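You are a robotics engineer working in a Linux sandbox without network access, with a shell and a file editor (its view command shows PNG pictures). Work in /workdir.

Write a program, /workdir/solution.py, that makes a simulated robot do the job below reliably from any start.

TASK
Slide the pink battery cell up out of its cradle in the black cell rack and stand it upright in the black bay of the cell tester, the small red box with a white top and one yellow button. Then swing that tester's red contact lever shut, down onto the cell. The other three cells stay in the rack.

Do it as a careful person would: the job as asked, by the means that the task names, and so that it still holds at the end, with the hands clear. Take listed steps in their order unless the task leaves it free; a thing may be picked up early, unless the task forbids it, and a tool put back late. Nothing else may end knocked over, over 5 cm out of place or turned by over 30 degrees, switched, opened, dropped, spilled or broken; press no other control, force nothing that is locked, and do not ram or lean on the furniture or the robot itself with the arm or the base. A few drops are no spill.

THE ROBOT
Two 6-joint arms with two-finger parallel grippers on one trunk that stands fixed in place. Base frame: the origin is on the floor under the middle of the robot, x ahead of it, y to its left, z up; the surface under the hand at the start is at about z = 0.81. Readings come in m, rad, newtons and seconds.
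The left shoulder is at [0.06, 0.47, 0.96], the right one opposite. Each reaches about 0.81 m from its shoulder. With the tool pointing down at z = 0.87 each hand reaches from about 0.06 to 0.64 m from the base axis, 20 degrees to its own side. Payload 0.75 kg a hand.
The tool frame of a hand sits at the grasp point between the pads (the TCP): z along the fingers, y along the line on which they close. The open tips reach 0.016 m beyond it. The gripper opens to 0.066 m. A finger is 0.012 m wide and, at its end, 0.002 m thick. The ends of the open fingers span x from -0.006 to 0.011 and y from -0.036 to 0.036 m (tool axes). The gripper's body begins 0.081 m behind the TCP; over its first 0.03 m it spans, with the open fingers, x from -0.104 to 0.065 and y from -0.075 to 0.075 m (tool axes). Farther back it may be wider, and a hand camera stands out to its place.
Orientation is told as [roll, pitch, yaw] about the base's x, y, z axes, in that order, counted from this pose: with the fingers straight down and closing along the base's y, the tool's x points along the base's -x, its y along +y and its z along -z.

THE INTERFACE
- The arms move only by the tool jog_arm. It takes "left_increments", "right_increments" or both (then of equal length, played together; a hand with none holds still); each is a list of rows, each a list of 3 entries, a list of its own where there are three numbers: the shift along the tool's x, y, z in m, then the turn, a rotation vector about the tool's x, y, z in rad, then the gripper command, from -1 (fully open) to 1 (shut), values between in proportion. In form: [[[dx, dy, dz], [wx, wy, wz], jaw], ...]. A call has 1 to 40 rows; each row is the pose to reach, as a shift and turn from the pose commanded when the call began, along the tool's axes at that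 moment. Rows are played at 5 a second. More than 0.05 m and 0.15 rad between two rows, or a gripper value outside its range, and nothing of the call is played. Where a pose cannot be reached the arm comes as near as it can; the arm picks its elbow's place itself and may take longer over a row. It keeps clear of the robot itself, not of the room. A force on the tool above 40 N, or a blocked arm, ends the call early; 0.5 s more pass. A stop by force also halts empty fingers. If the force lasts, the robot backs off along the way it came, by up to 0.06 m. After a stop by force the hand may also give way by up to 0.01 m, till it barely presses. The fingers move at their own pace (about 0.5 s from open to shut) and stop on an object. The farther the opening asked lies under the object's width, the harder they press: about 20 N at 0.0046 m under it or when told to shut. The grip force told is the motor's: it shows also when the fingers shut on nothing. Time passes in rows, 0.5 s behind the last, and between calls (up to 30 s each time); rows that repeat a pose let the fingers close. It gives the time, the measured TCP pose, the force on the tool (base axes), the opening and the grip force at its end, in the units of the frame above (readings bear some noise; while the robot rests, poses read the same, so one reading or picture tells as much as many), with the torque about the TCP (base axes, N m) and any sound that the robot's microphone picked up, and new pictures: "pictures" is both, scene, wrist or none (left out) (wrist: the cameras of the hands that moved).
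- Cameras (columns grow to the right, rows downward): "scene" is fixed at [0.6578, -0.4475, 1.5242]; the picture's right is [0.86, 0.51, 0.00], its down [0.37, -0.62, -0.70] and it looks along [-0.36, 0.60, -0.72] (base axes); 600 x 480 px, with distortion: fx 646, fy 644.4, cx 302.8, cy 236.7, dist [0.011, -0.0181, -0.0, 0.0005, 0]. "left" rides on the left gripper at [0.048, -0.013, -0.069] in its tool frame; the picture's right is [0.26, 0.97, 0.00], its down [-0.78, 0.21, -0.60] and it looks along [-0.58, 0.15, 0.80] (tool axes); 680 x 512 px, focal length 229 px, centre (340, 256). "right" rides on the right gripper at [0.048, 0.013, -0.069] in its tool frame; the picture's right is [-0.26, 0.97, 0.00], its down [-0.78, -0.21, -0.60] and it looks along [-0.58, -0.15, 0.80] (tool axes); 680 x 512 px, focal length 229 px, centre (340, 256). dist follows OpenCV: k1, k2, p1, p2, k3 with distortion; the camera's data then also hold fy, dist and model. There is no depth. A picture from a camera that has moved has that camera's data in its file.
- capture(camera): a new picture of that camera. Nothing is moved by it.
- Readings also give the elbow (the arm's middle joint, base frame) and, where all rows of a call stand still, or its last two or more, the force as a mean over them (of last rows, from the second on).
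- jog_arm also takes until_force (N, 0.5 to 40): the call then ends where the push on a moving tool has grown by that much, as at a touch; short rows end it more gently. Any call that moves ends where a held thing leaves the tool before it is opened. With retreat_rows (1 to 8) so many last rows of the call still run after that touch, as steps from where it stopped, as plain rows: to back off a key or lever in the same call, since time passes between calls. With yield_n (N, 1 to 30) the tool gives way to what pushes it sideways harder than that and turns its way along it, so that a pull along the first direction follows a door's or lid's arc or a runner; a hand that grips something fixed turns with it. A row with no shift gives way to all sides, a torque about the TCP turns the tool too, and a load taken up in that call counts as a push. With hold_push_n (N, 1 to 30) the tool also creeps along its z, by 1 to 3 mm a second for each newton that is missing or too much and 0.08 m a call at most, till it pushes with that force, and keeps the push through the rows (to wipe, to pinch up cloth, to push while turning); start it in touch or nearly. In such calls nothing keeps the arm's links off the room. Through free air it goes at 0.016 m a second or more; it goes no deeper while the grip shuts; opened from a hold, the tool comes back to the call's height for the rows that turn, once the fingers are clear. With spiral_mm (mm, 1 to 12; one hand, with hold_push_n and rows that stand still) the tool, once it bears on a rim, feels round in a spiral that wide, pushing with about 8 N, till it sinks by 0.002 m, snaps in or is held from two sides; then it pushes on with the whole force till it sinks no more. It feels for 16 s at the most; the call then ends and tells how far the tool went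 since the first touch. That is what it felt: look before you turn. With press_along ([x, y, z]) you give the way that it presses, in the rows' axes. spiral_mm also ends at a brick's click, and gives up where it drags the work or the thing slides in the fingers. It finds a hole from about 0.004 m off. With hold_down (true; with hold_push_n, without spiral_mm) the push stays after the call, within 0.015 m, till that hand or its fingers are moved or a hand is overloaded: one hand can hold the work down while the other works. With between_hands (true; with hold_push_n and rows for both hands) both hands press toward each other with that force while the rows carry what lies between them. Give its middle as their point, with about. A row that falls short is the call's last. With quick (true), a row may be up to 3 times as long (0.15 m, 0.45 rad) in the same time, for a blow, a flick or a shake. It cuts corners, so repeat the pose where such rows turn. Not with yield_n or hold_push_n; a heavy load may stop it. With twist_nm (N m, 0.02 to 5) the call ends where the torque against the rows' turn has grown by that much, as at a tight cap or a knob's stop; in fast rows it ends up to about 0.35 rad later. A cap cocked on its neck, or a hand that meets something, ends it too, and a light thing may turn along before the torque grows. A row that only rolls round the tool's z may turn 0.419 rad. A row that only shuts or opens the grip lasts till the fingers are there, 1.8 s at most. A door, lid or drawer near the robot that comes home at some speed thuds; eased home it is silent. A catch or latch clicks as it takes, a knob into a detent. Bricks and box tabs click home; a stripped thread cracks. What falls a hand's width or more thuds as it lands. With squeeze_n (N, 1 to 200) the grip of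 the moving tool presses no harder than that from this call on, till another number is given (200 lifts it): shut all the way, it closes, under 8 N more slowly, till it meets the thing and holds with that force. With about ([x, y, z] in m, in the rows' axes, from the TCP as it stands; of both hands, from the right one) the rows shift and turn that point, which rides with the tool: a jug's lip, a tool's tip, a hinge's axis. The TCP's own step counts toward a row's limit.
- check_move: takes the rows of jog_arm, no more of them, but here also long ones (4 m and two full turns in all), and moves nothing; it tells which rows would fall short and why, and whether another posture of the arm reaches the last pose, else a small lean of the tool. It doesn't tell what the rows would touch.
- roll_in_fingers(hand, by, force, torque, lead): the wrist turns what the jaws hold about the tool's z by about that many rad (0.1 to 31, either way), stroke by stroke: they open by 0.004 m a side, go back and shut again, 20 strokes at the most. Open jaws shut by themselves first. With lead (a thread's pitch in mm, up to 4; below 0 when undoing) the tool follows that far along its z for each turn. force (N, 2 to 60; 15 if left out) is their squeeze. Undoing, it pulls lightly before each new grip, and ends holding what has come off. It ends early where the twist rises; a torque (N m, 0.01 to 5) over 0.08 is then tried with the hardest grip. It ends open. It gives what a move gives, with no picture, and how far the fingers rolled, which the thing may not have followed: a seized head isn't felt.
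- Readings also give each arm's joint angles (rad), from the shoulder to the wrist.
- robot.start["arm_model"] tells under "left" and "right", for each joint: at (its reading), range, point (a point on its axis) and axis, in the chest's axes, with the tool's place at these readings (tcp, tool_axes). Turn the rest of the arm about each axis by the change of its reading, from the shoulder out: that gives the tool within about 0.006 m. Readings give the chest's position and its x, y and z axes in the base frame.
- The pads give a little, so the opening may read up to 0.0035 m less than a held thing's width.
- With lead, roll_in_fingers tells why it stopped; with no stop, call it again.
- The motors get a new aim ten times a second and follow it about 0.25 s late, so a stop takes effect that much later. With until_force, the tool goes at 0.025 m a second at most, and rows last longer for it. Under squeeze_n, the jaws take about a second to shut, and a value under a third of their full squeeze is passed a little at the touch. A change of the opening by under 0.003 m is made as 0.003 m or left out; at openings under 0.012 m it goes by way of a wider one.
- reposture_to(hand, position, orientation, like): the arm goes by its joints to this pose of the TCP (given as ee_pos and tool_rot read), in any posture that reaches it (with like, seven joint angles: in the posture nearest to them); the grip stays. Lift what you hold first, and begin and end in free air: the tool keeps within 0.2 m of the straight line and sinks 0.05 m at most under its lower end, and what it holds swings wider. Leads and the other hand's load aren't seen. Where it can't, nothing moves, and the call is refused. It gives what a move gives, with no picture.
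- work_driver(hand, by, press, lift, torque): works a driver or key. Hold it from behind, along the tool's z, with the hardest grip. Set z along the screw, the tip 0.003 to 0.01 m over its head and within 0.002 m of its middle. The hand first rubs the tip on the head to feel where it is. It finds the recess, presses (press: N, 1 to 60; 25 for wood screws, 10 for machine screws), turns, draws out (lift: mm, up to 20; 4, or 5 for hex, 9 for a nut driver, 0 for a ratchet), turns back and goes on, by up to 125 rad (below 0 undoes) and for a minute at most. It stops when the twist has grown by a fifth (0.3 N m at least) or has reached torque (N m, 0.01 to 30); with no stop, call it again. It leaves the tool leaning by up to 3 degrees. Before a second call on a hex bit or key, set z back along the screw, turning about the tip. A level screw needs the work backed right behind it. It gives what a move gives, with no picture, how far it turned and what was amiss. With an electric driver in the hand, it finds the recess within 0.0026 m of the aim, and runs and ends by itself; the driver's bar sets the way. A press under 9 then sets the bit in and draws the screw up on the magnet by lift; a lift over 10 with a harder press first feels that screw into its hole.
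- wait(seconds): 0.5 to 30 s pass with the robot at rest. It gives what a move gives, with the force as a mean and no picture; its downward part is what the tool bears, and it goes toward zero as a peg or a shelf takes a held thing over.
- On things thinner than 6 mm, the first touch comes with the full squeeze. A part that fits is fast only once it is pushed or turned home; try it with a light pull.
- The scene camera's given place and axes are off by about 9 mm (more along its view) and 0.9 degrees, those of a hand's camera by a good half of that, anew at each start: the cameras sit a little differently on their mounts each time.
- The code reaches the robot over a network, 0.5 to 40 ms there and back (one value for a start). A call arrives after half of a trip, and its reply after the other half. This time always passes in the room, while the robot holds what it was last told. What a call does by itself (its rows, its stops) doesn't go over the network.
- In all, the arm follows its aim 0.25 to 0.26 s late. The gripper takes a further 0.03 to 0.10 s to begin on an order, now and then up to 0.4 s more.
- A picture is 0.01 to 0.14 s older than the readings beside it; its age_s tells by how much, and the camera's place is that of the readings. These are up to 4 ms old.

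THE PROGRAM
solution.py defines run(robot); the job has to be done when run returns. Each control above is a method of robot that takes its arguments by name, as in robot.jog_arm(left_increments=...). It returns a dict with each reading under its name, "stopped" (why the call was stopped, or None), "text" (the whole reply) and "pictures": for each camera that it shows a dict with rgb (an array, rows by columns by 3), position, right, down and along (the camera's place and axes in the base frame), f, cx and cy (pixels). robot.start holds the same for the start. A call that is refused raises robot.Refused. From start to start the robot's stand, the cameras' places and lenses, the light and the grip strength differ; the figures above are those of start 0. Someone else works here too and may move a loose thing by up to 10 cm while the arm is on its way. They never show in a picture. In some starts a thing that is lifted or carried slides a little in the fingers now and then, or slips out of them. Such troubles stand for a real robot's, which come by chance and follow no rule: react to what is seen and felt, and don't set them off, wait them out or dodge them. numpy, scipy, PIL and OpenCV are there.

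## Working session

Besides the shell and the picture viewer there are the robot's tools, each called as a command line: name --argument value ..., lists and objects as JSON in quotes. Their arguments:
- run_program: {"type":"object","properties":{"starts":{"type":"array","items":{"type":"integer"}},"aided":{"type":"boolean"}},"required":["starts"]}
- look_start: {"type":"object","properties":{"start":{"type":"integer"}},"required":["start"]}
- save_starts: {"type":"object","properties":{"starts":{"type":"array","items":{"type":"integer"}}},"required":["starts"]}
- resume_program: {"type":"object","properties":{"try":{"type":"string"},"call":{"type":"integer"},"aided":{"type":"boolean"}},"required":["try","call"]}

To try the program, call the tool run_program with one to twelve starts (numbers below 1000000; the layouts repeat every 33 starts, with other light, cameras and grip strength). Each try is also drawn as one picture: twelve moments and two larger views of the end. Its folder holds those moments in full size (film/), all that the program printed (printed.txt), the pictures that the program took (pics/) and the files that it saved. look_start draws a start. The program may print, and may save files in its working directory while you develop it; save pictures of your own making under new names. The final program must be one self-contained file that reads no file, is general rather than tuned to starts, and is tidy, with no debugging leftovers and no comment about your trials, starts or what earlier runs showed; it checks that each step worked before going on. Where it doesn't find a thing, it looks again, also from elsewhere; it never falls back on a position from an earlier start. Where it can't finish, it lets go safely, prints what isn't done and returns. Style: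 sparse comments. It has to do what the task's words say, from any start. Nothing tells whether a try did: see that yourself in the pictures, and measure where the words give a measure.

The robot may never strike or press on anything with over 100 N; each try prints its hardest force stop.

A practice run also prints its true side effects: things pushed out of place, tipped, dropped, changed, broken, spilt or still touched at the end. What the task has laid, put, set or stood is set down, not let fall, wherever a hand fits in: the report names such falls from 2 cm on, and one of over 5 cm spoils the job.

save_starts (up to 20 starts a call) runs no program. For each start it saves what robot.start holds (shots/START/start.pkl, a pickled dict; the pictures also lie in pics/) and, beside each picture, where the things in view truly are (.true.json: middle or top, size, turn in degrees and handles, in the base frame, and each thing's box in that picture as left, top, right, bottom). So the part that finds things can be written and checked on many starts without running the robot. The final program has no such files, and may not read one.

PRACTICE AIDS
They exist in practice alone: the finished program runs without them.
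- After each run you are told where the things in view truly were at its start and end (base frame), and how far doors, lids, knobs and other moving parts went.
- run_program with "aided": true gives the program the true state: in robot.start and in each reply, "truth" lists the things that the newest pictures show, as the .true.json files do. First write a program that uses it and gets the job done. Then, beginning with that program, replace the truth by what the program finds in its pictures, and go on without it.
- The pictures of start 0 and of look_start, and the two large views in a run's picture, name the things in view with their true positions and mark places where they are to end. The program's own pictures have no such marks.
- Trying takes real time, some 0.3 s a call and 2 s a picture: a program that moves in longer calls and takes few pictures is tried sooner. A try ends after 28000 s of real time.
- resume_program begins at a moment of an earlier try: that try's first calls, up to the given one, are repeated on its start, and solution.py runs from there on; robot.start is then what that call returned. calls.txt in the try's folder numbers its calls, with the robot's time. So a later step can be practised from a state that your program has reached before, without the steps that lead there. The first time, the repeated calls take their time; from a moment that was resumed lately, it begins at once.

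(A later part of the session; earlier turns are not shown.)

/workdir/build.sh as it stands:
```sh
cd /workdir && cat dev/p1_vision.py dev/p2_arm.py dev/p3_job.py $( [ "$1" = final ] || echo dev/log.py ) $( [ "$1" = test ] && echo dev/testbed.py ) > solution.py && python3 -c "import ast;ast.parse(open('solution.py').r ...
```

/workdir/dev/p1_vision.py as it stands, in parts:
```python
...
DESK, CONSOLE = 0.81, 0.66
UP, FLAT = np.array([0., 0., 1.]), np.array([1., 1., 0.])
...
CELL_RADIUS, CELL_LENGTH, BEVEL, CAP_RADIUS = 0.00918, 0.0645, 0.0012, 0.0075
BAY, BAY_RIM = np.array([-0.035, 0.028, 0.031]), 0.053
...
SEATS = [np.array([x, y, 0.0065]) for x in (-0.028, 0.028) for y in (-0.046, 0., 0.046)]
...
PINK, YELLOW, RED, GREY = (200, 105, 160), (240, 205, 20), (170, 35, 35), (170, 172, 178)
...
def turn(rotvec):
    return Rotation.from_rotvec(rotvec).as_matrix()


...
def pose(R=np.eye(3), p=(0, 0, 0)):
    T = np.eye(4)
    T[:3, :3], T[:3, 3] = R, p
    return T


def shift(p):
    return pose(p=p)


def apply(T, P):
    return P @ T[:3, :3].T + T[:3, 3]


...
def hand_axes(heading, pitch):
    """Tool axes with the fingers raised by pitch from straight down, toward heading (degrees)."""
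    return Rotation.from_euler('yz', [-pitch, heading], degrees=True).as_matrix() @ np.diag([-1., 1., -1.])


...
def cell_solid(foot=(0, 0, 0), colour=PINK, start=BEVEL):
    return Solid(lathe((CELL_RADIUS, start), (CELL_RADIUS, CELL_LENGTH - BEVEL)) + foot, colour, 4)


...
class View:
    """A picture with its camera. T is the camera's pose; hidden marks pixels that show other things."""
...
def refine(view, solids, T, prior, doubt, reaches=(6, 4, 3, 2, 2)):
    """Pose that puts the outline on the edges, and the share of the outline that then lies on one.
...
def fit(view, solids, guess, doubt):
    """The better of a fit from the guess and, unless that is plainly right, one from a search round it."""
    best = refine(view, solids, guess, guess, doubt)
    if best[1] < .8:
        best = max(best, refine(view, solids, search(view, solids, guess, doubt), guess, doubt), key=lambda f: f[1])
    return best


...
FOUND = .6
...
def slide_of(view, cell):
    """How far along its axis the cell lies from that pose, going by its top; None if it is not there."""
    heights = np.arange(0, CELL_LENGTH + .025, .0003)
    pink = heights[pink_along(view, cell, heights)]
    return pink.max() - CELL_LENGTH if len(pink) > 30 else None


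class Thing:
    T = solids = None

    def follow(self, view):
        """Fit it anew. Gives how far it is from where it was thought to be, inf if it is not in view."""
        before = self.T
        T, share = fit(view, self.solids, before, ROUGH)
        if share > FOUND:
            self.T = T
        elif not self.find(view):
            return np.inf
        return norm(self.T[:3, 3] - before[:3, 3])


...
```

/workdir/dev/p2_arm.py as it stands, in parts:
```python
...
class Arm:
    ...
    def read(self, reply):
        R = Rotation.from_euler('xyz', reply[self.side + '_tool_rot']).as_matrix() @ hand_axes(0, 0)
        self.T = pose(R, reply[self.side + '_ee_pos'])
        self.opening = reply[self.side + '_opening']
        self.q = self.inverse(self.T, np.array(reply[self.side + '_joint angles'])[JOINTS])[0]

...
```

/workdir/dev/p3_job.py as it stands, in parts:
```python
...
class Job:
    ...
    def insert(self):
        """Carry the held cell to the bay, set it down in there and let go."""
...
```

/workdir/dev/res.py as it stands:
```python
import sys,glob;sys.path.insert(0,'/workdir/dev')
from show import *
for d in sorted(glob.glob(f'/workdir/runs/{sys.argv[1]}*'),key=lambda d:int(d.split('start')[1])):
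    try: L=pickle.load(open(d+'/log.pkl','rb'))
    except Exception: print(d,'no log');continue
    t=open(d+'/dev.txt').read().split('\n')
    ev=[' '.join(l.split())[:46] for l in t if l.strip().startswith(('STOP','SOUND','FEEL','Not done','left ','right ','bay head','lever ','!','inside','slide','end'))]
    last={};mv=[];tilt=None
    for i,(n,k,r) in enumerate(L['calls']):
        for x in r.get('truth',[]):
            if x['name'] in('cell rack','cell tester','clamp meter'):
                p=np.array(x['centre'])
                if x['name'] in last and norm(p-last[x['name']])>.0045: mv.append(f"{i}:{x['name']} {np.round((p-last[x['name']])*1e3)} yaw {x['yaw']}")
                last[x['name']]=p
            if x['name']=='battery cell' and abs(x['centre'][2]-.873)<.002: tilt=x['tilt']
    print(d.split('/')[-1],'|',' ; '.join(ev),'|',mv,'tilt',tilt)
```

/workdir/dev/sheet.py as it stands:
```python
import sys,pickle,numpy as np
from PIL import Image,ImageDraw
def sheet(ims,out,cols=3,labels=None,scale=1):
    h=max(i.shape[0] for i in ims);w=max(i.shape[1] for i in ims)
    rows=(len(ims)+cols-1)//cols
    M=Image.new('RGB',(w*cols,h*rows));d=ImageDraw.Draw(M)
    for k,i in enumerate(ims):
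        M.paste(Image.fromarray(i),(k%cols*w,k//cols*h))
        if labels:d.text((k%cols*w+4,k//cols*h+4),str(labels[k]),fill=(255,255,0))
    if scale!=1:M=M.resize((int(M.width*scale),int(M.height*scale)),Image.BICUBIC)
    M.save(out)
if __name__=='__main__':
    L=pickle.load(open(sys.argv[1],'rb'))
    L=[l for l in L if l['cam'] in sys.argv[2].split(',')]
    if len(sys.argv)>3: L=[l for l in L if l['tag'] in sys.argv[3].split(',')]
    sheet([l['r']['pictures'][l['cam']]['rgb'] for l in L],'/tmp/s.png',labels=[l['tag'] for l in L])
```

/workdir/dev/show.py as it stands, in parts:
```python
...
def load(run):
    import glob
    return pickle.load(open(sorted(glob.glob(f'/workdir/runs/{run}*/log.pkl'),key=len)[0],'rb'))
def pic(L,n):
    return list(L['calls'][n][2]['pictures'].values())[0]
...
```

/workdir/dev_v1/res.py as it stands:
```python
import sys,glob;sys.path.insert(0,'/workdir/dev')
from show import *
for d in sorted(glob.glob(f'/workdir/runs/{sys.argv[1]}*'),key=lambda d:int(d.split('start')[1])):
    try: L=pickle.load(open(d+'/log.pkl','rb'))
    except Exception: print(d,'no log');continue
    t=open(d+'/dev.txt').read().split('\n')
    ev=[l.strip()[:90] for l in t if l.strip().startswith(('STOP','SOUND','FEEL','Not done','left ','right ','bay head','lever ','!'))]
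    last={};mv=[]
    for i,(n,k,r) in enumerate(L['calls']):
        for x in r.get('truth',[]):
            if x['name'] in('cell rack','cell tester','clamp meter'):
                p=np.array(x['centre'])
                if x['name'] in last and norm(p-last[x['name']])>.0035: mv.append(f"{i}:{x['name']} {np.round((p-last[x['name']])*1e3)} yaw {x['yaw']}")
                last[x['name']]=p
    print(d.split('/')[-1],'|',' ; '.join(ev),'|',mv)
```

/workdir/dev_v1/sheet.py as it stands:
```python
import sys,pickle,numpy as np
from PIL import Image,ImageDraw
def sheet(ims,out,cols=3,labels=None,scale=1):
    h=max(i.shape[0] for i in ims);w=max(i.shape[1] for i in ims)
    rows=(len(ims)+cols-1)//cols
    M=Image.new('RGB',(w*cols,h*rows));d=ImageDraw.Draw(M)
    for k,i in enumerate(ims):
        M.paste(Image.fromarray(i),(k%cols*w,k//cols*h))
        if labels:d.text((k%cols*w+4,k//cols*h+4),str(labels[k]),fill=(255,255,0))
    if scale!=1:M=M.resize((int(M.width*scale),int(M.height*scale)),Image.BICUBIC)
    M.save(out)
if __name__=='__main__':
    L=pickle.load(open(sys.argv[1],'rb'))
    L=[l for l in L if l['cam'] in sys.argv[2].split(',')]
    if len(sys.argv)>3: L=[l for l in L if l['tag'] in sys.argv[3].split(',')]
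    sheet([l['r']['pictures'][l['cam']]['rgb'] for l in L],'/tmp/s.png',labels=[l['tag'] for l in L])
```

```bash
cd /workdir && python3 dev/res.py 018 | cut -c1-600; head -90 runs/018_start17/dev.txt
```

```text
018_start12 | right 16 70 ; bay heading 8 0.0 ; inside? [1.3 3.5] -0.4 ; inside? [1.8 0.9] -6.3 ; lever right 4 62 0.0 ; lever angle 2 | [] tilt 0
018_start13 | left 0 70 ; bay heading 8 0.2 ; inside? [-1.4 -0.5] -8.8 ; lever left -4 62 0.0 ; lever angle 2 | [] tilt 0
018_start14 | left 0 70 ; bay heading -4 1.3 ; inside? [ 0.2 -0.8] -6.6 ; lever left -16 66 0.3 ; lever angle 2 | [] tilt 0
018_start15 | right 16 70 ; bay heading 8 0.0 ; inside? [-0.3 0.5] -7.6 ; lever right 0 62 0.0 ; lever angle 2 | [] tilt 0
018_start16 | left 0 70 ; bay heading 4 0.2 ; inside? [-0.9 -0.1] -6.8 ; lever left -8 62 0.0 ; lever angle 2 | [] tilt 0
018_start17 | left 0 70 ; bay heading 0 1.0 ; inside? [-0.4 0.7] -1.0 ; inside? [-0.3 -0.4] -1.5 ; FEEL 40 ch: [-0.0029, -0.0019, -0.006] ; slide 41 6.0 ; inside? [-6. -0.9] -1.5 ; inside? [ 2.9 -2.6] 0.9 ; STOP 55 stopped in row 3 (left hand): it sank  ; FEEL 55 ch: [-0.007, -0.0023, -0.0066] ; inside? [-9.5 -3.2] -3.8 ; ! the cell did not enter the bay ; bay heading -4 1.5 ; inside? [-0.3 -0.6] 1.0 ; inside? [ 0.7 -2.4] 1.9 ; FEEL 84 uch: [-0.0025, 0.0017, -0.001] ; inside? [-1.1 -1.4] 0.9 ; inside? [ 0.9 -0.2] 1.5 ; FEEL 94 h: [-0.0035, -0.0044, -0.0034] ; inside? [-8.3 -0.2] -2.0 ; ! the c
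018_start18 | left 0 70 ; bay heading -4 0.9 ; inside? [-0.3 0.6] -9.8 ; lever left -16 66 0.2 ; lever angle 2 | [] tilt 0
018_start21 | left 0 70 ; bay heading -4 0.9 ; inside? [-0.6 0.8] -9.0 ; lever left -16 66 0.2 ; lever angle 2 | [] tilt 0
1 fit 4 0.91 [-0.5 -1.4 -0.8] [ 0.2  0.2 -0.3]
2 fit 4 0.97 [ 5.6 -0.9 -6.9] [-0.  -0.  -0.2]
4 move r [ 320. -380. 1070.] err [-2.7 -1.   1. ] 0.7 deg F [9.7, 6.7, 6.4] q 2.11 1.19
5 move l [ 415.4  147.3 1003.2] err [-1.   0.8 -0.8] 0.4 deg F [10.2, -13.4, 2.5] q 1.72 0.89
6 fit 13 0.73 [4.  4.2 2.9] [-1.2  1.6  1.4]
left 0 70
7 move l [446.1 137.5 900.9] err [ 0.2 -2.  -3.2] 0.3 deg F [-6.0, 10.8, 4.0] q 1.94 0.91
8 fit 15 0.74 [ 9.1 10.3  5.8] [-0.3 -1.2  1. ]
9 move l [489.  147.8 853.2] err [ 0.2  0.2 -2.6] 0.7 deg F [-8.2, 8.5, 6.6] q 1.87 0.88
10 fit 15 0.83 [ 3.2 -1.5  2.2] [ 0.1 -0.6  0.5]
11 move l [519.8 146.1 854.2] err [-0.1 -0.3 -2.1] 0.4 deg F [-8.3, 8.9, 6.0] q 1.79 0.85
12 fit 15 0.76 [ 0.1 -1.8  0.4] [-0.1 -0.4  0.1]
13 move l [521.8 144.3 854.4] err [-0.3  0.2 -1.3] 0.2 deg F [-7.0, 10.4, 5.8] q 1.77 0.86
15 move l [521.8 145.  885.9] err [-1.   0.7 -2. ] 0.5 deg F [8.9, -11.8, -9.0] q 1.79 0.83
16 fit 1 0.91 [ 2.8 -0.4  0.7] [-0.5 -2.4  0. ]
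16 fit 13 0.73 [-1.1 -0.3 -0.5] [-0.2  0.3 -0.2]
bay heading 0 1.0
17 move l [469.1 -12.6 907.5] err [ 0.7  1.4 -3.8] 0.5 deg F [-8.5, 20.1, 2.8] q 1.19 1.01
18 fit 1 0.87 [-4.1  0.1 -0.1] [0.3 3.3 0. ]
18 fit 13 0.90 [4.6 6.9 0.6] [0.3 0.3 1.1]
19 move l [535.3  -6.7 901.7] err [ 0.   0.1 -2.9] 0.3 deg F [-12.7, 19.1, 3.7] q 1.00 0.95
20 move l [535.3  -6.7 901.7] err [ 0.2  0.  -3.3] 0.5 deg F [13.5, -22.7, -7.5] q 1.00 0.94
21 move l [535.3  -6.7 901.7] err [ 0.2  0.  -3.3] 0.6 deg F [6.9, -9.3, -7.7] q 1.00 0.95
22 fit 1 0.81 [-0.4 -0.1  0.8] [-0.4  1.8  0. ]
22 fit 13 0.81 [ 0.7 -3.2  2.3] [-0.3  0.1 -0.1]
23 move l [535.7  -6.6 904.1] err [0.2 0.6 2.3] 0.4 deg F [-0.3, 0.6, -8.5] q 0.99 0.96
24 move l [535.5  -9.5 903. ] err [0.2 0.1 6.3] 0.7 deg F [-1.3, 3.7, 4.5] q 0.99 0.96
25 move l [535.5  -9.5 903. ] err [-0.4 -0.5  0.7] 0.2 deg F [-11.4, 19.8, 3.8] q 0.99 0.96
26 fit 1 0.82 [-3.2 -0.7 -0.2] [-0.5  2.3 -0. ]
26 fit 13 0.83 [-0.6  0.   0.1] [-0.   0.1  0.1]
   foot [-2.9 -1.1] 6.8
   foot [-2.8 -1.9] 5.7
   foot [-0.3 -0.7] 5.3
   foot [-0.3 -0.7] 5.3
   foot [ 1.  -0.1] 5.0
   foot [0.9 0.3] 4.4
33 move l [537.5  -9.2 889.7] err [0.2 0.7 6.4] 0.9 deg F [-9.5, 18.3, 9.0] q 1.00 0.95
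34 fit 13 0.77 [1.  0.1 0.2] [ 0.  -0.1 -0. ]
   inside? [-0.4  0.7] -1.0
35 move l [538.   -8.3 905.1] err [-0.1  0.  -1.5] 0.3 deg F [11.0, -16.2, -8.6] q 1.00 0.95
36 move l [537.4  -9.  904. ] err [ 0.2 -0.3  0.9] 0.2 deg F [-8.5, 16.0, 4.0] q 0.99 0.97
37 fit 1 0.86 [-0.3 -0.   0.6] [ 0.9  0.5 -0. ]
37 fit 13 0.81 [-0.3 -0.  -0.1] [-0.1  0.1 -0.1]
   foot [ 0.2 -0.4] 8.3
38 move l [536.8  -9.1 889.6] err [ 0.1 -0.4  5.8] 0.5 deg F [-5.3, 9.0, 8.6] q 1.00 0.97
39 fit 13 0.74 [0.6 0.3 0. ] [ 0.1 -0.1  0.2]
   inside? [-0.3 -0.4] -1.5
  FEEL 40 ch: [-0.0029, -0.0019, -0.006]
slide 41 6.0
41 fit 13 0.72 [ 3.7 -1.7 -0. ] [-0.   0.1  0.2]
   inside? [-6.  -0.9] -1.5
42 move l [534.5 -11.  899. ] err [-2.   1.1 -9.9] 0.9 deg F [12.5, -21.4, -1.4] q 1.03 0.97
43 move l [541.   -9.9 897.8] err [-5.9 -3.  -8.3] 1.1 deg F [-17.8, 18.5, 13.6] q 0.99 0.97
44 move l [541.   -9.9 897.8] err [-3.9 -2.3 -7.5] 0.7 deg F [-6.6, -0.7, -0.5] q 0.98 0.96
45 move l [541.   -9.9 897.8] err [ 0.4  1.6 -5.8] 0.8 deg F [0.8, -3.8, -2.0] q 0.97 0.97
46 fit 13 0.63 [0.5 0.4 0.1] [ 0.1 -0.2 -0.8]
   foot [-0.4  0.8] 1.1
   foot [0.1 1.2] 1.4
   foot [0.3 1.5] 1.6
   foot [2.8 3.7] 2.9
   foot [3.7 2.9] 8.1
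   foot [1.3 0.6] 9.8
53 move l [541.4  -9.5 883.9] err [ 1.8 -0.8  8.3] 0.9 deg F [-14.6, 18.8, 15.6] q 0.93 0.99
54 fit 1 0.60 [ 1.5 -0.8 -1.1] [-2.1 -3.4  0. ]
54 fit 13 0.69 [-0.1  0.1 -0. ] [-0.4  0.5 -0.5]
   inside? [ 2.9 -2.6] 0.9
  STOP 55 stopped in row 3 (left hand): it sank and bears again, or is held from two sides; the commanded pose is now the measured one
  FEEL 55 ch: [-0.007, -0.0023, -0.0066]
56 fit 13 0.77 [ 5.4 -1.3 -0.4] [ 0.3 -0.3 -0.3]
   inside? [-9.5 -3.2] -3.8
! the cell did not enter the bay
57 move l [478.1 -14.5 931.9] err [ 0.2  1.3 -5.4] 0.4 deg F [11.7, -20.3, -7.9] q 1.13 1.10
bay heading -4 1.5
58 move l [ 455.1   23.7 1003.2] err [ 1.4  3.2 -2.7] 0.9 deg F [-0.3, 0.5, -7.9] q 1.16 0.99
59 fit 1 0.58 [ 3.5  0.1 -1.7] [-0.5 -6.2  0. ]
59 fit 13 0.91 [-10.5  -7.   -1.4] [-0.2  0.3 -1.8]
60 move l [479.3 -11.3 902.9] err [-1.8 -1.1 -2.5] 0.8 deg F [-7.6, 17.0, 2.9] q 1.26 0.94
61 fit 1 0.73 [ 1.2  1.1 -1.6] [ 0.5 -2.8 -0. ]
61 fit 13 0.87 [10.1 10.4  0.7] [ 0.4 -0.6  1.8]
62 move l [547.8  -7.9 897.5] err [-0.1 -0.8 -2.4] 0.5 deg F [-13.5, 19.0, 4.4] q 1.02 0.84
63 fit 1 0.67 [-0.7  0.3 -1.8] [ 0.2 -0.1 -0. ]
63 fit 13 0.79 [ 0.  -4.3  2.1] [-0.2  0.1 -0.3]
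64 move l [547.9  -8.6 901.1] err [ 0.2 -0.1 -2.3] 0.4 deg F [7.3, -11.9, -8.1] q 1.00 0.85
65 move l [549.1 -11.7 900.1] err [ 0.7  1.5 -1.3] 0.4 deg F [-12.1, 21.1, 3.5] q 0.98 0.86
66 fit 1 0.69 [ 0.9  0.  -0.6] [-0.1 -0.1 -0. ]
66 fit 13 0.81 [-0.5 -0.1 -0.2] [-0.   0.1 -0.1]
   foot [1.9 1.8] 6.4
   foot [0.9 0.5] 5.5
   foot [ 0.5 -0. ] 5.6
   foot [ 0.  -0.1] 5.3
```

```bash
cd /workdir && cat > /tmp/a.py <<'E'
import sys;sys.path.insert(0,'/workdir/dev')
from show import *
L=load('018_start17');L2=load('018_start12')
ims=[]
for LL,ns in((L,[26,34,39]),(L2,[i for i,c in enumerate(L2['calls']) if c[0]=='capture'][7:10])):
  for n in ns:
    im=pic(LL,n)['rgb']
    ims.append(cv2.resize(im[60:340,220:460],None,fx=2,fy=2,interpolation=cv2.INTER_CUBIC))
sheet(ims,'/tmp/s.png',cols=3,labels=list(range(6)))
E
python3 /tmp/a.py
```

```text
(no output)
```

View /tmp/s.png

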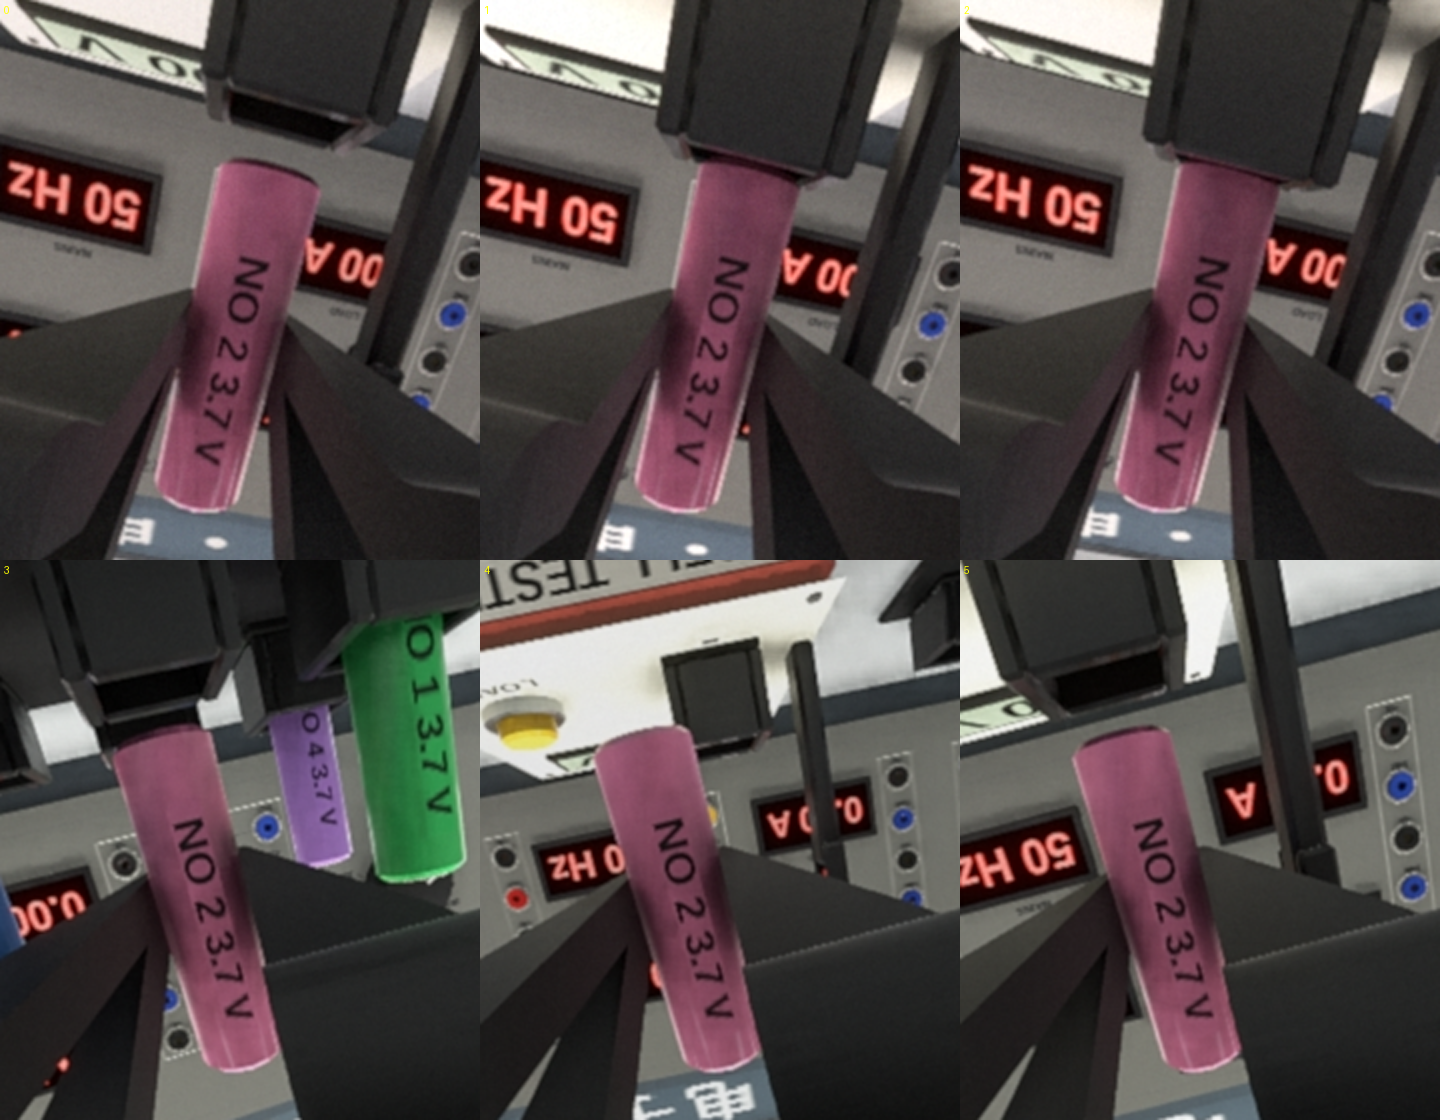

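```bash
cd /workdir && cat > dev/h4.py <<'E'
import sys,glob;sys.path.insert(0,'/workdir/dev')
from show import *
np.set_printoptions(precision=1,suppress=True,linewidth=200,sign=' ')
def armT(L,n,side):
    while side+'_ee_pos' not in L['calls'][n][2]: n-=1
    r=L['calls'][n][2]
    return pose(Rotation.from_euler('xyz',r[side+'_tool_rot']).as_matrix()@hand_axes(0,0),r[side+'_ee_pos'])
def istester(nt): return len(nt['solids'])==13 and tuple(nt['solids'][0][1])==RED
E=[]
for d in sorted(glob.glob('/workdir/runs/01[248]_*')):
    try: L=load(d.split('/')[-1])
    except Exception: continue
    txt=open(d+'/dev.txt').read()
    if 'inside' not in txt: continue
    g=[i for i,(n,k,r) in enumerate(L['calls']) if n=='jog_arm' and list(k.values())[0][-1][2]>.99][0]
    side=list(L['calls'][g][1])[0].split('_')[0]
    rk=[nt for nt in L['notes'] if nt['view']['n']<g and not istester(nt) and len(nt['solids'])>6][-1]
    C=rk['T']@shift(SEATS[1])
    held=inv(armT(L,g,side))@C
    z=held[:3,2]*[1,0,1];z/=norm(z);y=np.array([0,1.,0]);h=pose(np.c_[np.cross(y,z),y,z],held[:3,3]*[1,0,1])
    out=[]
    for nt in L['notes']:
        n=nt['view']['n']
        if n>g and len(nt['solids'])==1 and n<110:
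            v=View(pic(L,n));v.T=nt['view']['T'];v.hidden=np.unpackbits(nt['view']['hidden']).reshape(v.hidden.shape)>0
            A=armT(L,n,side)
            s=slide_of(v,A@h)
            if s is None: out.append('None');break
            h=h@shift(s*UP)
            T,share=fit(v,[cell_solid()],A@h,[.004,.001,.002,.02,.08,.001])
            D=inv(A@h)@T
            out.append('%d: s%.1f p%.1f z%.1f(%.2f)'%(n,s*1e3,np.degrees(D[0,2]),D[2,3]*1e3,share))
            tt=[c for c in L['notes'] if c['view']['n']==n and istester(c)]
            if tt:
                B=tt[0]['T']@shift(BAY);D=inv(B)@A@h
                t=L['calls'][n][2]['truth'];c=[x for x in t if x['name']=='battery cell' and x['centre'][2]>.88]
                b=[x for x in t if x['name']=='cell tester']
                if abs(D[0,3])<.008 and D[2,3]>.024 and c and b and n<40:
                    tr=(np.array(c[0]['centre'])-np.array(b[0]['centre'])*FLAT-DESK*UP-BAY)*1e3
                    E.append(apply(D,np.array([0,0,.03225]))*1e3-tr)
    print(d[-11:],' | '.join(out))
print(np.mean(E,0),np.std(E,0),len(E))
E
python3 dev/h4.py
```

```text
014_start10 16: s-5.4 p1.4 z0.5(0.91) | 18: s-0.3 p-0.8 z0.1(0.89) | 20: s0.3 p-0.4 z-0.1(0.86) | 31: s0.3 p1.0 z0.2(0.95)
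/014_start2 16: s-0.6 p-0.1 z0.0(0.82) | 18: s-0.0 p0.7 z0.4(0.83) | 20: s-0.0 p1.6 z1.4(0.82) | 32: s-0.0 p1.2 z0.5(0.82)
/014_start6 18: s-0.6 p3.3 z1.5(0.86) | 20: s-1.8 p1.7 z0.7(0.83) | 22: s0.6 p1.0 z0.7(0.98)
/014_start7 16: s-0.6 p-4.0 z0.4(0.86) | 18: s-1.8 p-2.3 z0.3(0.86) | 20: s-0.9 p0.6 z0.7(0.89) | 23: s-0.3 p-1.1 z0.1(0.87)
/014_start9 18: s-0.6 p-0.0 z0.6(0.81) | 20: s-0.0 p-0.1 z0.5(0.85) | 22: s0.3 p0.2 z0.4(0.87)
018_start12 20: s-0.3 p-2.7 z-0.3(0.81) | 22: s-0.0 p-0.3 z0.1(0.82) | 24: s0.3 p-0.1 z0.3(0.99) | 31: s-0.0 p-0.5 z0.5(0.98)
018_start13 17: s0.6 p1.5 z0.6(0.78) | 19: s-0.0 p0.7 z-0.1(0.85) | 23: s0.3 p0.5 z-0.3(0.92)
018_start14 18: s-0.3 p2.1 z0.7(0.80) | 20: s-0.3 p0.5 z0.2(0.85) | 27: s0.3 p1.9 z0.6(0.94)
018_start15 16: s0.9 p-2.6 z0.7(0.94) | 18: s-0.6 p-1.4 z-0.0(0.82) | 20: s0.6 p1.0 z0.7(0.94)
018_start16 19: s-0.6 p1.2 z0.8(0.80) | 21: s0.3 p-2.4 z0.0(0.87) | 25: s-0.0 p1.1 z0.5(0.86)
018_start17 16: s-0.0 p-2.0 z0.7(0.88) | 18: s-0.3 p1.0 z0.2(0.87) | 22: s0.3 p2.6 z0.7(0.81) | 26: s-0.3 p-2.5 z0.3(0.90) | 37: s-0.0 p3.8 z0.4(0.77) | 54: s5.7 p-6.1 z-1.0(0.68) | 59: s2.1 p-6.6 z-2.5(0.55) | 61: s-0.0 p-2.5 z-2.4(0.75) | 63: s-0.0 p-1.0 z-3.1(0.66) | 66: s-0.0 p-1.1 z-2.4(0.70) | 75: s-0.0 p0.7 z-2.6(0.55) | 83: s-0.0 p-3.1 z-1.4(0.57) | 98: s1.2 p-4.1 z-2.7(0.45) | 101: s-0.6 p-3.3 z-2.4(0.75) | 105: s-0.0 p-4.0 z-2.4(0.62)
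018_start18 16: s-0.6 p1.0 z1.4(0.93) | 18: s-0.0 p-0.8 z0.5(0.92) | 20: s0.3 p-1.0 z0.3(0.85)
018_start21 18: s-0.3 p-0.6 z0.8(0.85) | 20: s-0.0 p-0.8 z0.8(0.91) | 22: s0.3 p0.8 z1.2(0.92) | 25: s-0.0 p-1.4 z0.3(0.89)
[ 0.1  0.2 -0.5] [ 0.6  0.3  0.4] 17
```

```bash
cd /workdir && cat > dev/h5.py <<'E'
import sys,glob,time;sys.path.insert(0,'/workdir/dev')
from show import *
np.set_printoptions(precision=1,suppress=True,linewidth=200,sign=' ')
def armT(L,n,side):
    while side+'_ee_pos' not in L['calls'][n][2]: n-=1
    r=L['calls'][n][2]
    return pose(Rotation.from_euler('xyz',r[side+'_tool_rot']).as_matrix()@hand_axes(0,0),r[side+'_ee_pos'])
def istester(nt): return len(nt['solids'])==13 and tuple(nt['solids'][0][1])==RED
for d in sorted(glob.glob('/workdir/runs/01[248]_*')):
    try: L=load(d.split('/')[-1])
    except Exception: continue
    txt=open(d+'/dev.txt').read()
    if 'inside' not in txt: continue
    g=[i for i,(n,k,r) in enumerate(L['calls']) if n=='jog_arm' and list(k.values())[0][-1][2]>.99][0]
    side=list(L['calls'][g][1])[0].split('_')[0]
    rk=[nt for nt in L['notes'] if nt['view']['n']<g and not istester(nt) and len(nt['solids'])>6][-1]
    C=rk['T']@shift(SEATS[1])
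    held=inv(armT(L,g,side))@C
    z=held[:3,2]*[1,0,1];z/=norm(z);y=np.array([0,1.,0]);h=pose(np.c_[np.cross(y,z),y,z],held[:3,3]*[1,0,1])
    for nt in L['notes']:
        n=nt['view']['n']
        if n>g and len(nt['solids'])==1 and n<110:
            v=View(pic(L,n));v.T=nt['view']['T'];v.hidden=np.unpackbits(nt['view']['hidden']).reshape(v.hidden.shape)>0
            A=armT(L,n,side)
            out=[];t0=time.time()
            for a in (-30,-20,-10,0,10,20,30):
                P=shift([0,0,.008]);c=A@P@pose(turn([0,np.radians(a),0]))@inv(P)@h
                s=slide_of(v,c)
                if s is None: out.append('None');continue
                c=c@shift(s*UP)
                T,share=refine(v,[cell_solid()],c,c,[.003,.001,.002,.02,.08,.001])
                D=inv(A@h)@T
                out.append('%5.1f %.2f'%(np.degrees(np.arctan2(D[0,2],D[2,2])),share))
            c=[x for x in L['calls'][n][2]['truth'] if x['name']=='battery cell' and x['centre'][2]>.86]
            print(d[-7:],n,' | '.join(out),[x['tilt'] for x in c],'%.1f'%np.degrees((A@h)[0,2]),'%.2fs'%(time.time()-t0))
E
python3 dev/h5.py
```

```text
start10 16 -31.5 0.40 | -21.0 0.48 |  -5.6 0.89 |   1.4 0.91 |   2.9 0.90 |  18.7 0.47 |  29.5 0.44 [0] -0.1 0.13s
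start10 18 -33.2 0.54 | -20.2 0.64 |  -1.5 0.90 |  -0.8 0.89 |   2.2 0.80 |  18.1 0.52 |  30.3 0.46 [3] -3.2 0.13s
start10 20 -31.9 0.43 | -22.9 0.51 |  -1.1 0.86 |  -0.4 0.86 |   4.0 0.77 |  17.5 0.51 |  28.4 0.40 [1] -0.3 0.13s
start10 31 -32.3 0.45 | -14.8 0.48 |   0.5 0.93 |   1.0 0.95 |   5.2 0.73 |  16.2 0.53 |  28.2 0.44 [1] -0.5 0.13s
_start2 16 -30.1 0.41 | -17.6 0.54 |  -6.3 0.86 |  -0.1 0.82 |  10.6 0.62 |  18.9 0.49 |  31.1 0.51 [0] -0.5 0.13s
_start2 18 -30.3 0.45 | -19.3 0.51 |  -6.4 0.66 |   0.7 0.83 |   5.6 0.82 |  22.0 0.43 |  29.6 0.46 [2] -1.5 0.13s
_start2 20 -29.1 0.47 | -19.8 0.47 |  -5.5 0.74 |   1.7 0.80 |   5.3 0.78 |  19.8 0.52 |  31.1 0.50 [1] -1.1 0.13s
_start2 32 -31.0 0.52 | -19.4 0.54 |  -5.3 0.69 |   1.2 0.83 |   9.7 0.65 |  19.1 0.50 |  31.0 0.57 [1] -1.6 0.13s
_start6 18 -31.5 0.44 | -18.0 0.57 |  -6.4 0.85 |   1.3 0.77 |   4.9 0.85 |  18.3 0.45 |  29.0 0.38 [0] 0.2 0.12s
_start6 20 -30.9 0.40 | -20.5 0.61 |  -5.6 0.75 |   1.7 0.83 |   2.9 0.84 |  20.3 0.54 |  28.7 0.40 [6] -4.8 0.12s
_start6 22 -30.0 0.38 | -19.4 0.60 |  -6.2 0.88 |   1.1 0.98 |   8.1 0.67 |  20.1 0.53 |  29.2 0.46 [2] 2.3 0.12s
_start7 16 -28.8 0.38 | -19.1 0.45 |  -4.6 0.86 |  -3.9 0.85 |   5.8 0.68 |  17.7 0.46 |  30.4 0.48 [0] 0.5 0.12s
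_start7 18 -34.2 0.50 | -20.1 0.54 |  -1.6 0.89 |  -2.3 0.87 |   8.3 0.79 |  17.2 0.57 |  28.1 0.44 [4] 6.8 0.12s
_start7 20 -30.9 0.31 | -17.5 0.61 |  -5.0 0.72 |   0.6 0.89 |   8.2 0.60 |  19.7 0.48 |  30.3 0.47 [2] 4.9 0.13s
_start7 23 -31.9 0.39 | -20.1 0.52 |  -4.7 0.78 |  -1.1 0.87 |   8.5 0.69 |  18.9 0.52 |  29.1 0.48 [2] 4.3 0.12s
_start9 18 -27.3 0.57 |  -9.4 0.78 |  -5.1 0.81 |  -0.0 0.82 |   4.4 0.74 |  18.4 0.57 |  29.3 0.52 [1] 0.4 0.13s
_start9 20 -28.5 0.52 | -17.6 0.57 |  -4.8 0.87 |  -0.1 0.85 |   9.6 0.62 |  18.3 0.55 |  29.9 0.48 [1] -0.4 0.13s
_start9 22 -27.9 0.46 | -16.9 0.59 |  -1.3 0.83 |   0.2 0.87 |   1.8 0.83 |  20.0 0.56 |  30.6 0.51 [0] 0.5 0.13s
start12 20 -29.4 0.35 | -17.3 0.46 |  -5.4 0.83 |  -0.8 0.77 |   6.0 0.57 |  17.2 0.38 |  29.2 0.18 [0] -0.8 0.12s
start12 22 -30.6 0.21 | -20.3 0.54 |  -5.5 0.75 |  -0.3 0.80 |   4.4 0.67 |  16.5 0.30 |  30.4 0.21 [4] 2.1 0.12s
start12 24 -31.4 0.29 | -15.4 0.57 |  -3.1 0.93 |  -0.1 0.99 |  10.1 0.57 |  15.4 0.50 |  28.3 0.34 [0] -1.0 0.12s
start12 31 -28.7 0.12 | -16.2 0.56 |  -2.4 0.89 |  -0.5 0.97 |   5.5 0.74 |  16.2 0.44 |  28.5 0.31 [2] 0.4 0.12s
start13 17 -32.6 0.37 | -17.1 0.52 |  -3.3 0.80 |   1.5 0.78 |   6.4 0.63 |  18.1 0.48 |  30.1 0.43 [0] -1.9 0.13s
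start13 19 -34.2 0.48 | -22.0 0.56 |  -7.1 0.76 |   0.7 0.85 |   7.0 0.70 |  18.3 0.53 |  29.4 0.47 [2] 0.8 0.13s
start13 23 -31.5 0.39 | -18.5 0.51 |  -5.5 0.79 |   0.5 0.92 |   7.1 0.66 |  19.8 0.44 |  29.0 0.40 [1] -0.7 0.12s
start14 18 -32.9 0.41 | -14.6 0.74 |  -6.0 0.80 |   2.1 0.80 |   2.7 0.78 |  18.0 0.47 |  29.0 0.34 [1] -1.8 0.13s
start14 20 -30.0 0.38 | -10.9 0.76 |  -6.4 0.76 |   0.5 0.85 |   2.6 0.79 |  19.4 0.48 |  28.8 0.49 [2] -3.9 0.12s
start14 27 -31.4 0.40 | -20.1 0.51 |  -3.3 0.81 |   1.9 0.94 |   2.2 0.96 |  19.3 0.49 |  29.5 0.44 [0] -2.8 0.12s
start15 16 -29.7 0.56 | -20.8 0.49 |  -7.5 0.85 |  -2.5 0.94 |   7.5 0.79 |  19.1 0.50 |  30.9 0.38 [0] 3.3 0.12s
start15 18 -30.5 0.60 | -19.3 0.62 |  -7.4 0.78 |  -1.4 0.82 |  12.6 0.70 |  18.5 0.52 |  30.6 0.32 [2] 4.6 0.12s
start15 20 -31.1 0.57 | -15.8 0.59 |  -6.5 0.89 |   1.0 0.94 |   2.1 0.93 |  19.3 0.49 |  30.9 0.31 [1] 3.7 0.12s
start16 19 -31.9 0.52 | -19.4 0.71 |  -4.8 0.85 |   1.2 0.81 |   1.8 0.90 |  18.8 0.51 |  29.4 0.49 [1] -0.1 0.12s
start16 21 -33.3 0.46 | -22.3 0.68 |  -3.5 0.85 |  -2.4 0.87 |   9.9 0.82 |  17.4 0.59 |  29.2 0.53 [2] 2.5 0.12s
start16 25 -29.3 0.36 | -19.5 0.48 |  -4.9 0.76 |   1.1 0.86 |   1.7 0.87 |  18.0 0.47 |  29.1 0.42 [3] 4.0 0.12s
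start17 16 -30.2 0.33 | -17.0 0.53 |  -6.6 0.84 |   1.2 0.77 |   7.0 0.65 |  19.1 0.40 |  29.9 0.50 [0] 1.0 0.12s
start17 18 -29.3 0.48 | -13.8 0.66 |  -6.4 0.91 |   1.0 0.87 |   5.8 0.71 |  20.3 0.52 |  29.9 0.56 [2] 4.0 0.12s
start17 22 -28.9 0.32 | -16.2 0.62 |  -5.9 0.80 |   2.6 0.81 |   6.4 0.67 |  20.6 0.44 |  29.4 0.61 [1] 1.5 0.12s
start17 26 -26.5 0.48 | -17.2 0.54 |  -3.7 0.90 |  -2.4 0.88 |   5.8 0.86 |  17.7 0.55 |  30.2 0.56 [3] -0.8 0.12s
start17 37 -28.3 0.43 | -16.1 0.54 |  -4.9 0.78 |   3.2 0.75 |   7.7 0.74 |  19.2 0.51 |  28.8 0.46 [5] -3.1 0.12s
start17 54 -26.5 0.71 | -18.3 0.80 |  -9.6 0.72 |  -5.6 0.69 |   9.8 0.40 |  20.3 0.25 |  29.0 0.26 [21] -3.6 0.12s
start17 59 -27.1 0.66 | -19.7 0.78 | -15.3 0.76 |  -1.9 0.38 |  10.9 0.25 |  21.2 0.33 |  27.4 0.33 [12] 30.6 0.12s
start17 61 -26.9 0.85 | -19.0 0.85 | -15.2 0.83 |  -2.7 0.74 |   9.9 0.46 |  21.5 0.31 |  27.3 0.30 [22] 0.8 0.12s
start17 63 -24.9 0.76 | -23.1 0.85 | -13.4 0.80 |   1.4 0.58 |  11.2 0.35 |  21.3 0.24 |  28.7 0.31 [20] 2.5 0.12s
start17 66 -26.5 0.83 | -21.3 0.81 | -13.0 0.91 |   0.1 0.59 |  11.3 0.33 |  21.2 0.31 |  27.5 0.32 [20] 2.7 0.12s
start17 75 -24.9 0.76 | -23.2 0.89 | -13.2 0.80 |  -2.5 0.54 |  12.9 0.34 |  21.3 0.23 |  28.6 0.26 [20] 3.0 0.12s
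start17 83 -24.3 0.77 | -22.4 0.90 | -14.4 0.73 |  -2.6 0.56 |  10.7 0.28 |  21.5 0.26 |  27.6 0.32 [20] 2.1 0.12s
start17 98 -26.0 0.82 | -21.1 0.74 | -12.2 0.73 |  -4.0 0.45 |   9.6 0.23 |  20.1 0.25 |  27.5 0.40 [17] 32.4 0.11s
start17 101 -27.6 0.82 | -17.1 0.86 | -12.2 0.81 |  -0.4 0.59 |  11.1 0.43 |  20.8 0.48 |  27.5 0.26 [20] 0.7 0.11s
start17 105 -26.8 0.76 | -21.2 0.77 | -13.2 0.73 |  -2.4 0.59 |   8.0 0.39 |  21.1 0.26 |  26.5 0.31 [19] 1.9 0.11s
start18 16 -29.7 0.52 | -17.0 0.55 |  -6.4 0.77 |  -1.0 0.77 |   7.4 0.66 |  17.4 0.50 |  28.5 0.44 [0] 0.7 0.12s
start18 18 -29.4 0.40 | -19.6 0.55 |  -4.4 0.80 |  -0.7 0.92 |   3.2 0.82 |  16.4 0.51 |  29.6 0.40 [1] -0.7 0.12s
start18 20 -33.7 0.49 | -20.4 0.51 |  -4.5 0.77 |  -0.9 0.86 |   5.2 0.74 |  17.5 0.46 |  29.6 0.41 [0] 1.0 0.12s
start21 18 -33.4 0.40 | -19.2 0.58 |  -6.5 0.87 |  -0.6 0.85 |   6.7 0.70 |  19.5 0.48 |  27.6 0.48 [0] 1.8 0.12s
start21 20 -32.8 0.41 | -20.7 0.52 |  -1.2 0.90 |  -0.8 0.90 |   4.2 0.70 |  21.8 0.55 |  28.9 0.58 [2] -0.6 0.12s
start21 22 -30.8 0.38 | -17.7 0.56 |   0.1 0.91 |   0.8 0.92 |   1.2 0.90 |  19.3 0.44 |  29.8 0.53 [1] 2.2 0.12s
start21 25 -33.6 0.35 | -16.2 0.52 |  -6.7 0.73 |  -1.4 0.88 |   5.0 0.70 |  20.1 0.47 |  31.1 0.47 [1] 2.5 0.12s
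```

```bash
cd /workdir && python3 - <<'E'
s=open('dev/p1_vision.py').read()
s=s.replace('''class Thing:
    T = solids = None
''','''def cell_near(view, cell):
    """The cell's pose as the mean of fits from several tilts, since one fit may catch on a highlight."""
    middle, fits = shift(CELL_LENGTH / 2 * UP), []
    for tilt in np.radians(np.arange(-24, 25, 6)):
        T = cell @ middle @ pose(turn([0, tilt, 0])) @ inv(middle)
        T = T @ shift((slide_of(view, T) or 0) * UP)
        fits.append(refine(view, [cell_solid()], T, T, [.003, .001, .002, .02, .08, .001]))
    poses, shares = map(np.array, zip(*fits))
    if shares.max() > FOUND:
        mean = np.average(poses, 0, shares ** 8)
        return pose(Rotation.from_matrix(mean[:3, :3]).as_matrix(), mean[:3, 3])


class Thing:
    T = solids = None
''')
open('dev/p1_vision.py','w').write(s)
s=open('dev/h5.py').read()
a=s.index("            out=[];t0");
s=s[:a]+'''            s=slide_of(v,A@h)
            if s is None: continue
            h=h@shift(s*UP)
            T=cell_near(v,A@h)
            if T is None: print(d[-7:],n,None);continue
            D=inv(A@h)@T
            e=np.r_[(apply(D,.032*UP)-.032*UP)*1e3,np.degrees(D[:2,2])]
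            print(d[-7:],n,e)
            if n<40: E.append(e)
print(np.mean(E,0),np.std(E,0),np.abs(E).max(0))
'''
s=s.replace("for d in sorted","E=[]\nfor d in sorted")
open('dev/h6.py','w').write(s)
E
python3 dev/h6.py | awk '{printf "%s   ", $0; if (NR%3==0) print ""}'
```

```text
start10 16 [ 0.4  0.1  0.6 -0.  -0.1]   start10 18 [-0.4  0.   0.5 -0.8 -0.1]   start10 20 [-0.1 -0.1  0.2 -0.2 -0.2]   
start10 31 [ 0.2  0.2  0.3  0.6  0.3]   _start2 16 [ 0.3 -0.1  0.8  0.4  0.2]   _start2 18 [ 0.3 -0.3  1.   1.4 -0.2]   
_start2 20 [ 0.2 -0.6  1.4  2.9 -0.2]   _start2 32 [ 0.1 -0.3  0.8  0.8 -0.1]   _start6 18 [ 0.9  0.1  0.8 -1.9  0.1]   
_start6 20 [ 0.3  0.4  1.  -2.1  0.8]   _start6 22 [ 1.9 -0.3  0.6 -0.7  0.4]   _start7 16 [ 0.  -0.3  0.6 -2.7 -0.5]   
_start7 18 [-0.3 -0.   0.5 -1.5 -0.1]   _start7 20 [ 0.8  0.2  0.6 -0.2  0.3]   _start7 23 [ 0.4 -0.   0.6 -0.8 -0.2]   
_start9 18 [ 0.8  0.   1.3 -1.8 -0.5]   _start9 20 [-0.1  0.1  1.1 -0.2 -0.3]   _start9 22 [ 0.3  0.1  0.8  0.2 -0.3]   
start12 20 [ 0.4  0.  -0.1 -3.1  0.2]   start12 22 [-0.8  0.3  0.2 -2.1  0.4]   start12 24 [ 0.2 -0.3  0.  -1.4  0.2]   
start12 31 [ 0.1 -0.2  0.4 -1.2  0.3]   start13 17 [ 0.2 -0.2  0.6 -0.8 -0.5]   start13 19 [-0.3 -0.   0.5  0.2  0.2]   
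start13 23 [-0.2 -0.  -0.  -0.2  0.2]   start14 18 [ 0.2 -0.2  0.3 -2.7 -0.1]   start14 20 [-0.2 -0.2  0.5 -1.2  0.2]   
start14 27 [ 0.3 -0.1  0.7  1.   0.3]   start15 16 [ 1.1  0.   0.2 -3.   0.4]   start15 18 [ 0.   0.1  0.6 -1.6  0.4]   
start15 20 [ 0.7  0.2  0.5 -0.7  0.5]   start16 19 [ 0.4 -0.2  1.1 -0.7 -0.4]   start16 21 [-1.2 -0.2  0.7 -2.4 -0.3]   
start16 25 [ 0.1  0.   0.3 -0.4  0.3]   start17 16 [-0.  -0.4  0.2 -2.6 -0.3]   start17 18 [-0.  -0.3  0.5 -2.  -0.1]   
start17 22 [ 0.1 -0.3  0.6 -0.4 -0.1]   start17 26 [ 0.1 -0.1  0.6 -1.7 -0.5]   start17 37 [-0.4 -0.5  0.9 -0.5  0.1]   
start17 54 [ -0.5  -0.5  -1.4 -14.8  -0.5]   start17 59 [ -0.5   0.1  -2.8 -16.9   0.2]   start17 61 [ -1.2  -0.3  -2.9 -17.2   0. ]   
start17 63 [ -0.7  -0.3  -2.7 -17.9   0.1]   start17 66 [ -0.7  -0.3  -2.7 -17.4   0.1]   start17 75 [ -1.1  -0.4  -3.1 -19.5  -0.2]   
start17 83 [ -0.9  -0.3  -3.1 -19.3  -0.2]   start17 98 [ -0.3  -0.2  -3.1 -16.    0.2]   start17 101 [ -0.9  -0.3  -2.9 -16.2  -0.1]   
start17 105 [ -0.8  -0.6  -2.9 -20.2  -0.7]   start18 16 [ 0.3  0.1  0.7 -2.9 -0.1]   start18 18 [ 0.2 -0.2  0.6 -0.7 -0.4]   
start18 20 [ 0.5 -0.2  0.4 -1.2 -0.4]   start21 18 [ 0.2 -0.1  1.1 -1.7 -0.1]   start21 20 [-0.1 -0.1  0.8 -1.  -0.1]   
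start21 22 [ 0.5 -0.   1.1 -0.6  0.1]   start21 25 [ 0.1 -0.1  0.7 -1.  -0. ]   [ 0.2 -0.1  0.6 -0.9 -0. ] [ 0.5  0.2  0.3  1.2  0.3] [ 1.9  0.6  1.4  3.1  0.8]   
```

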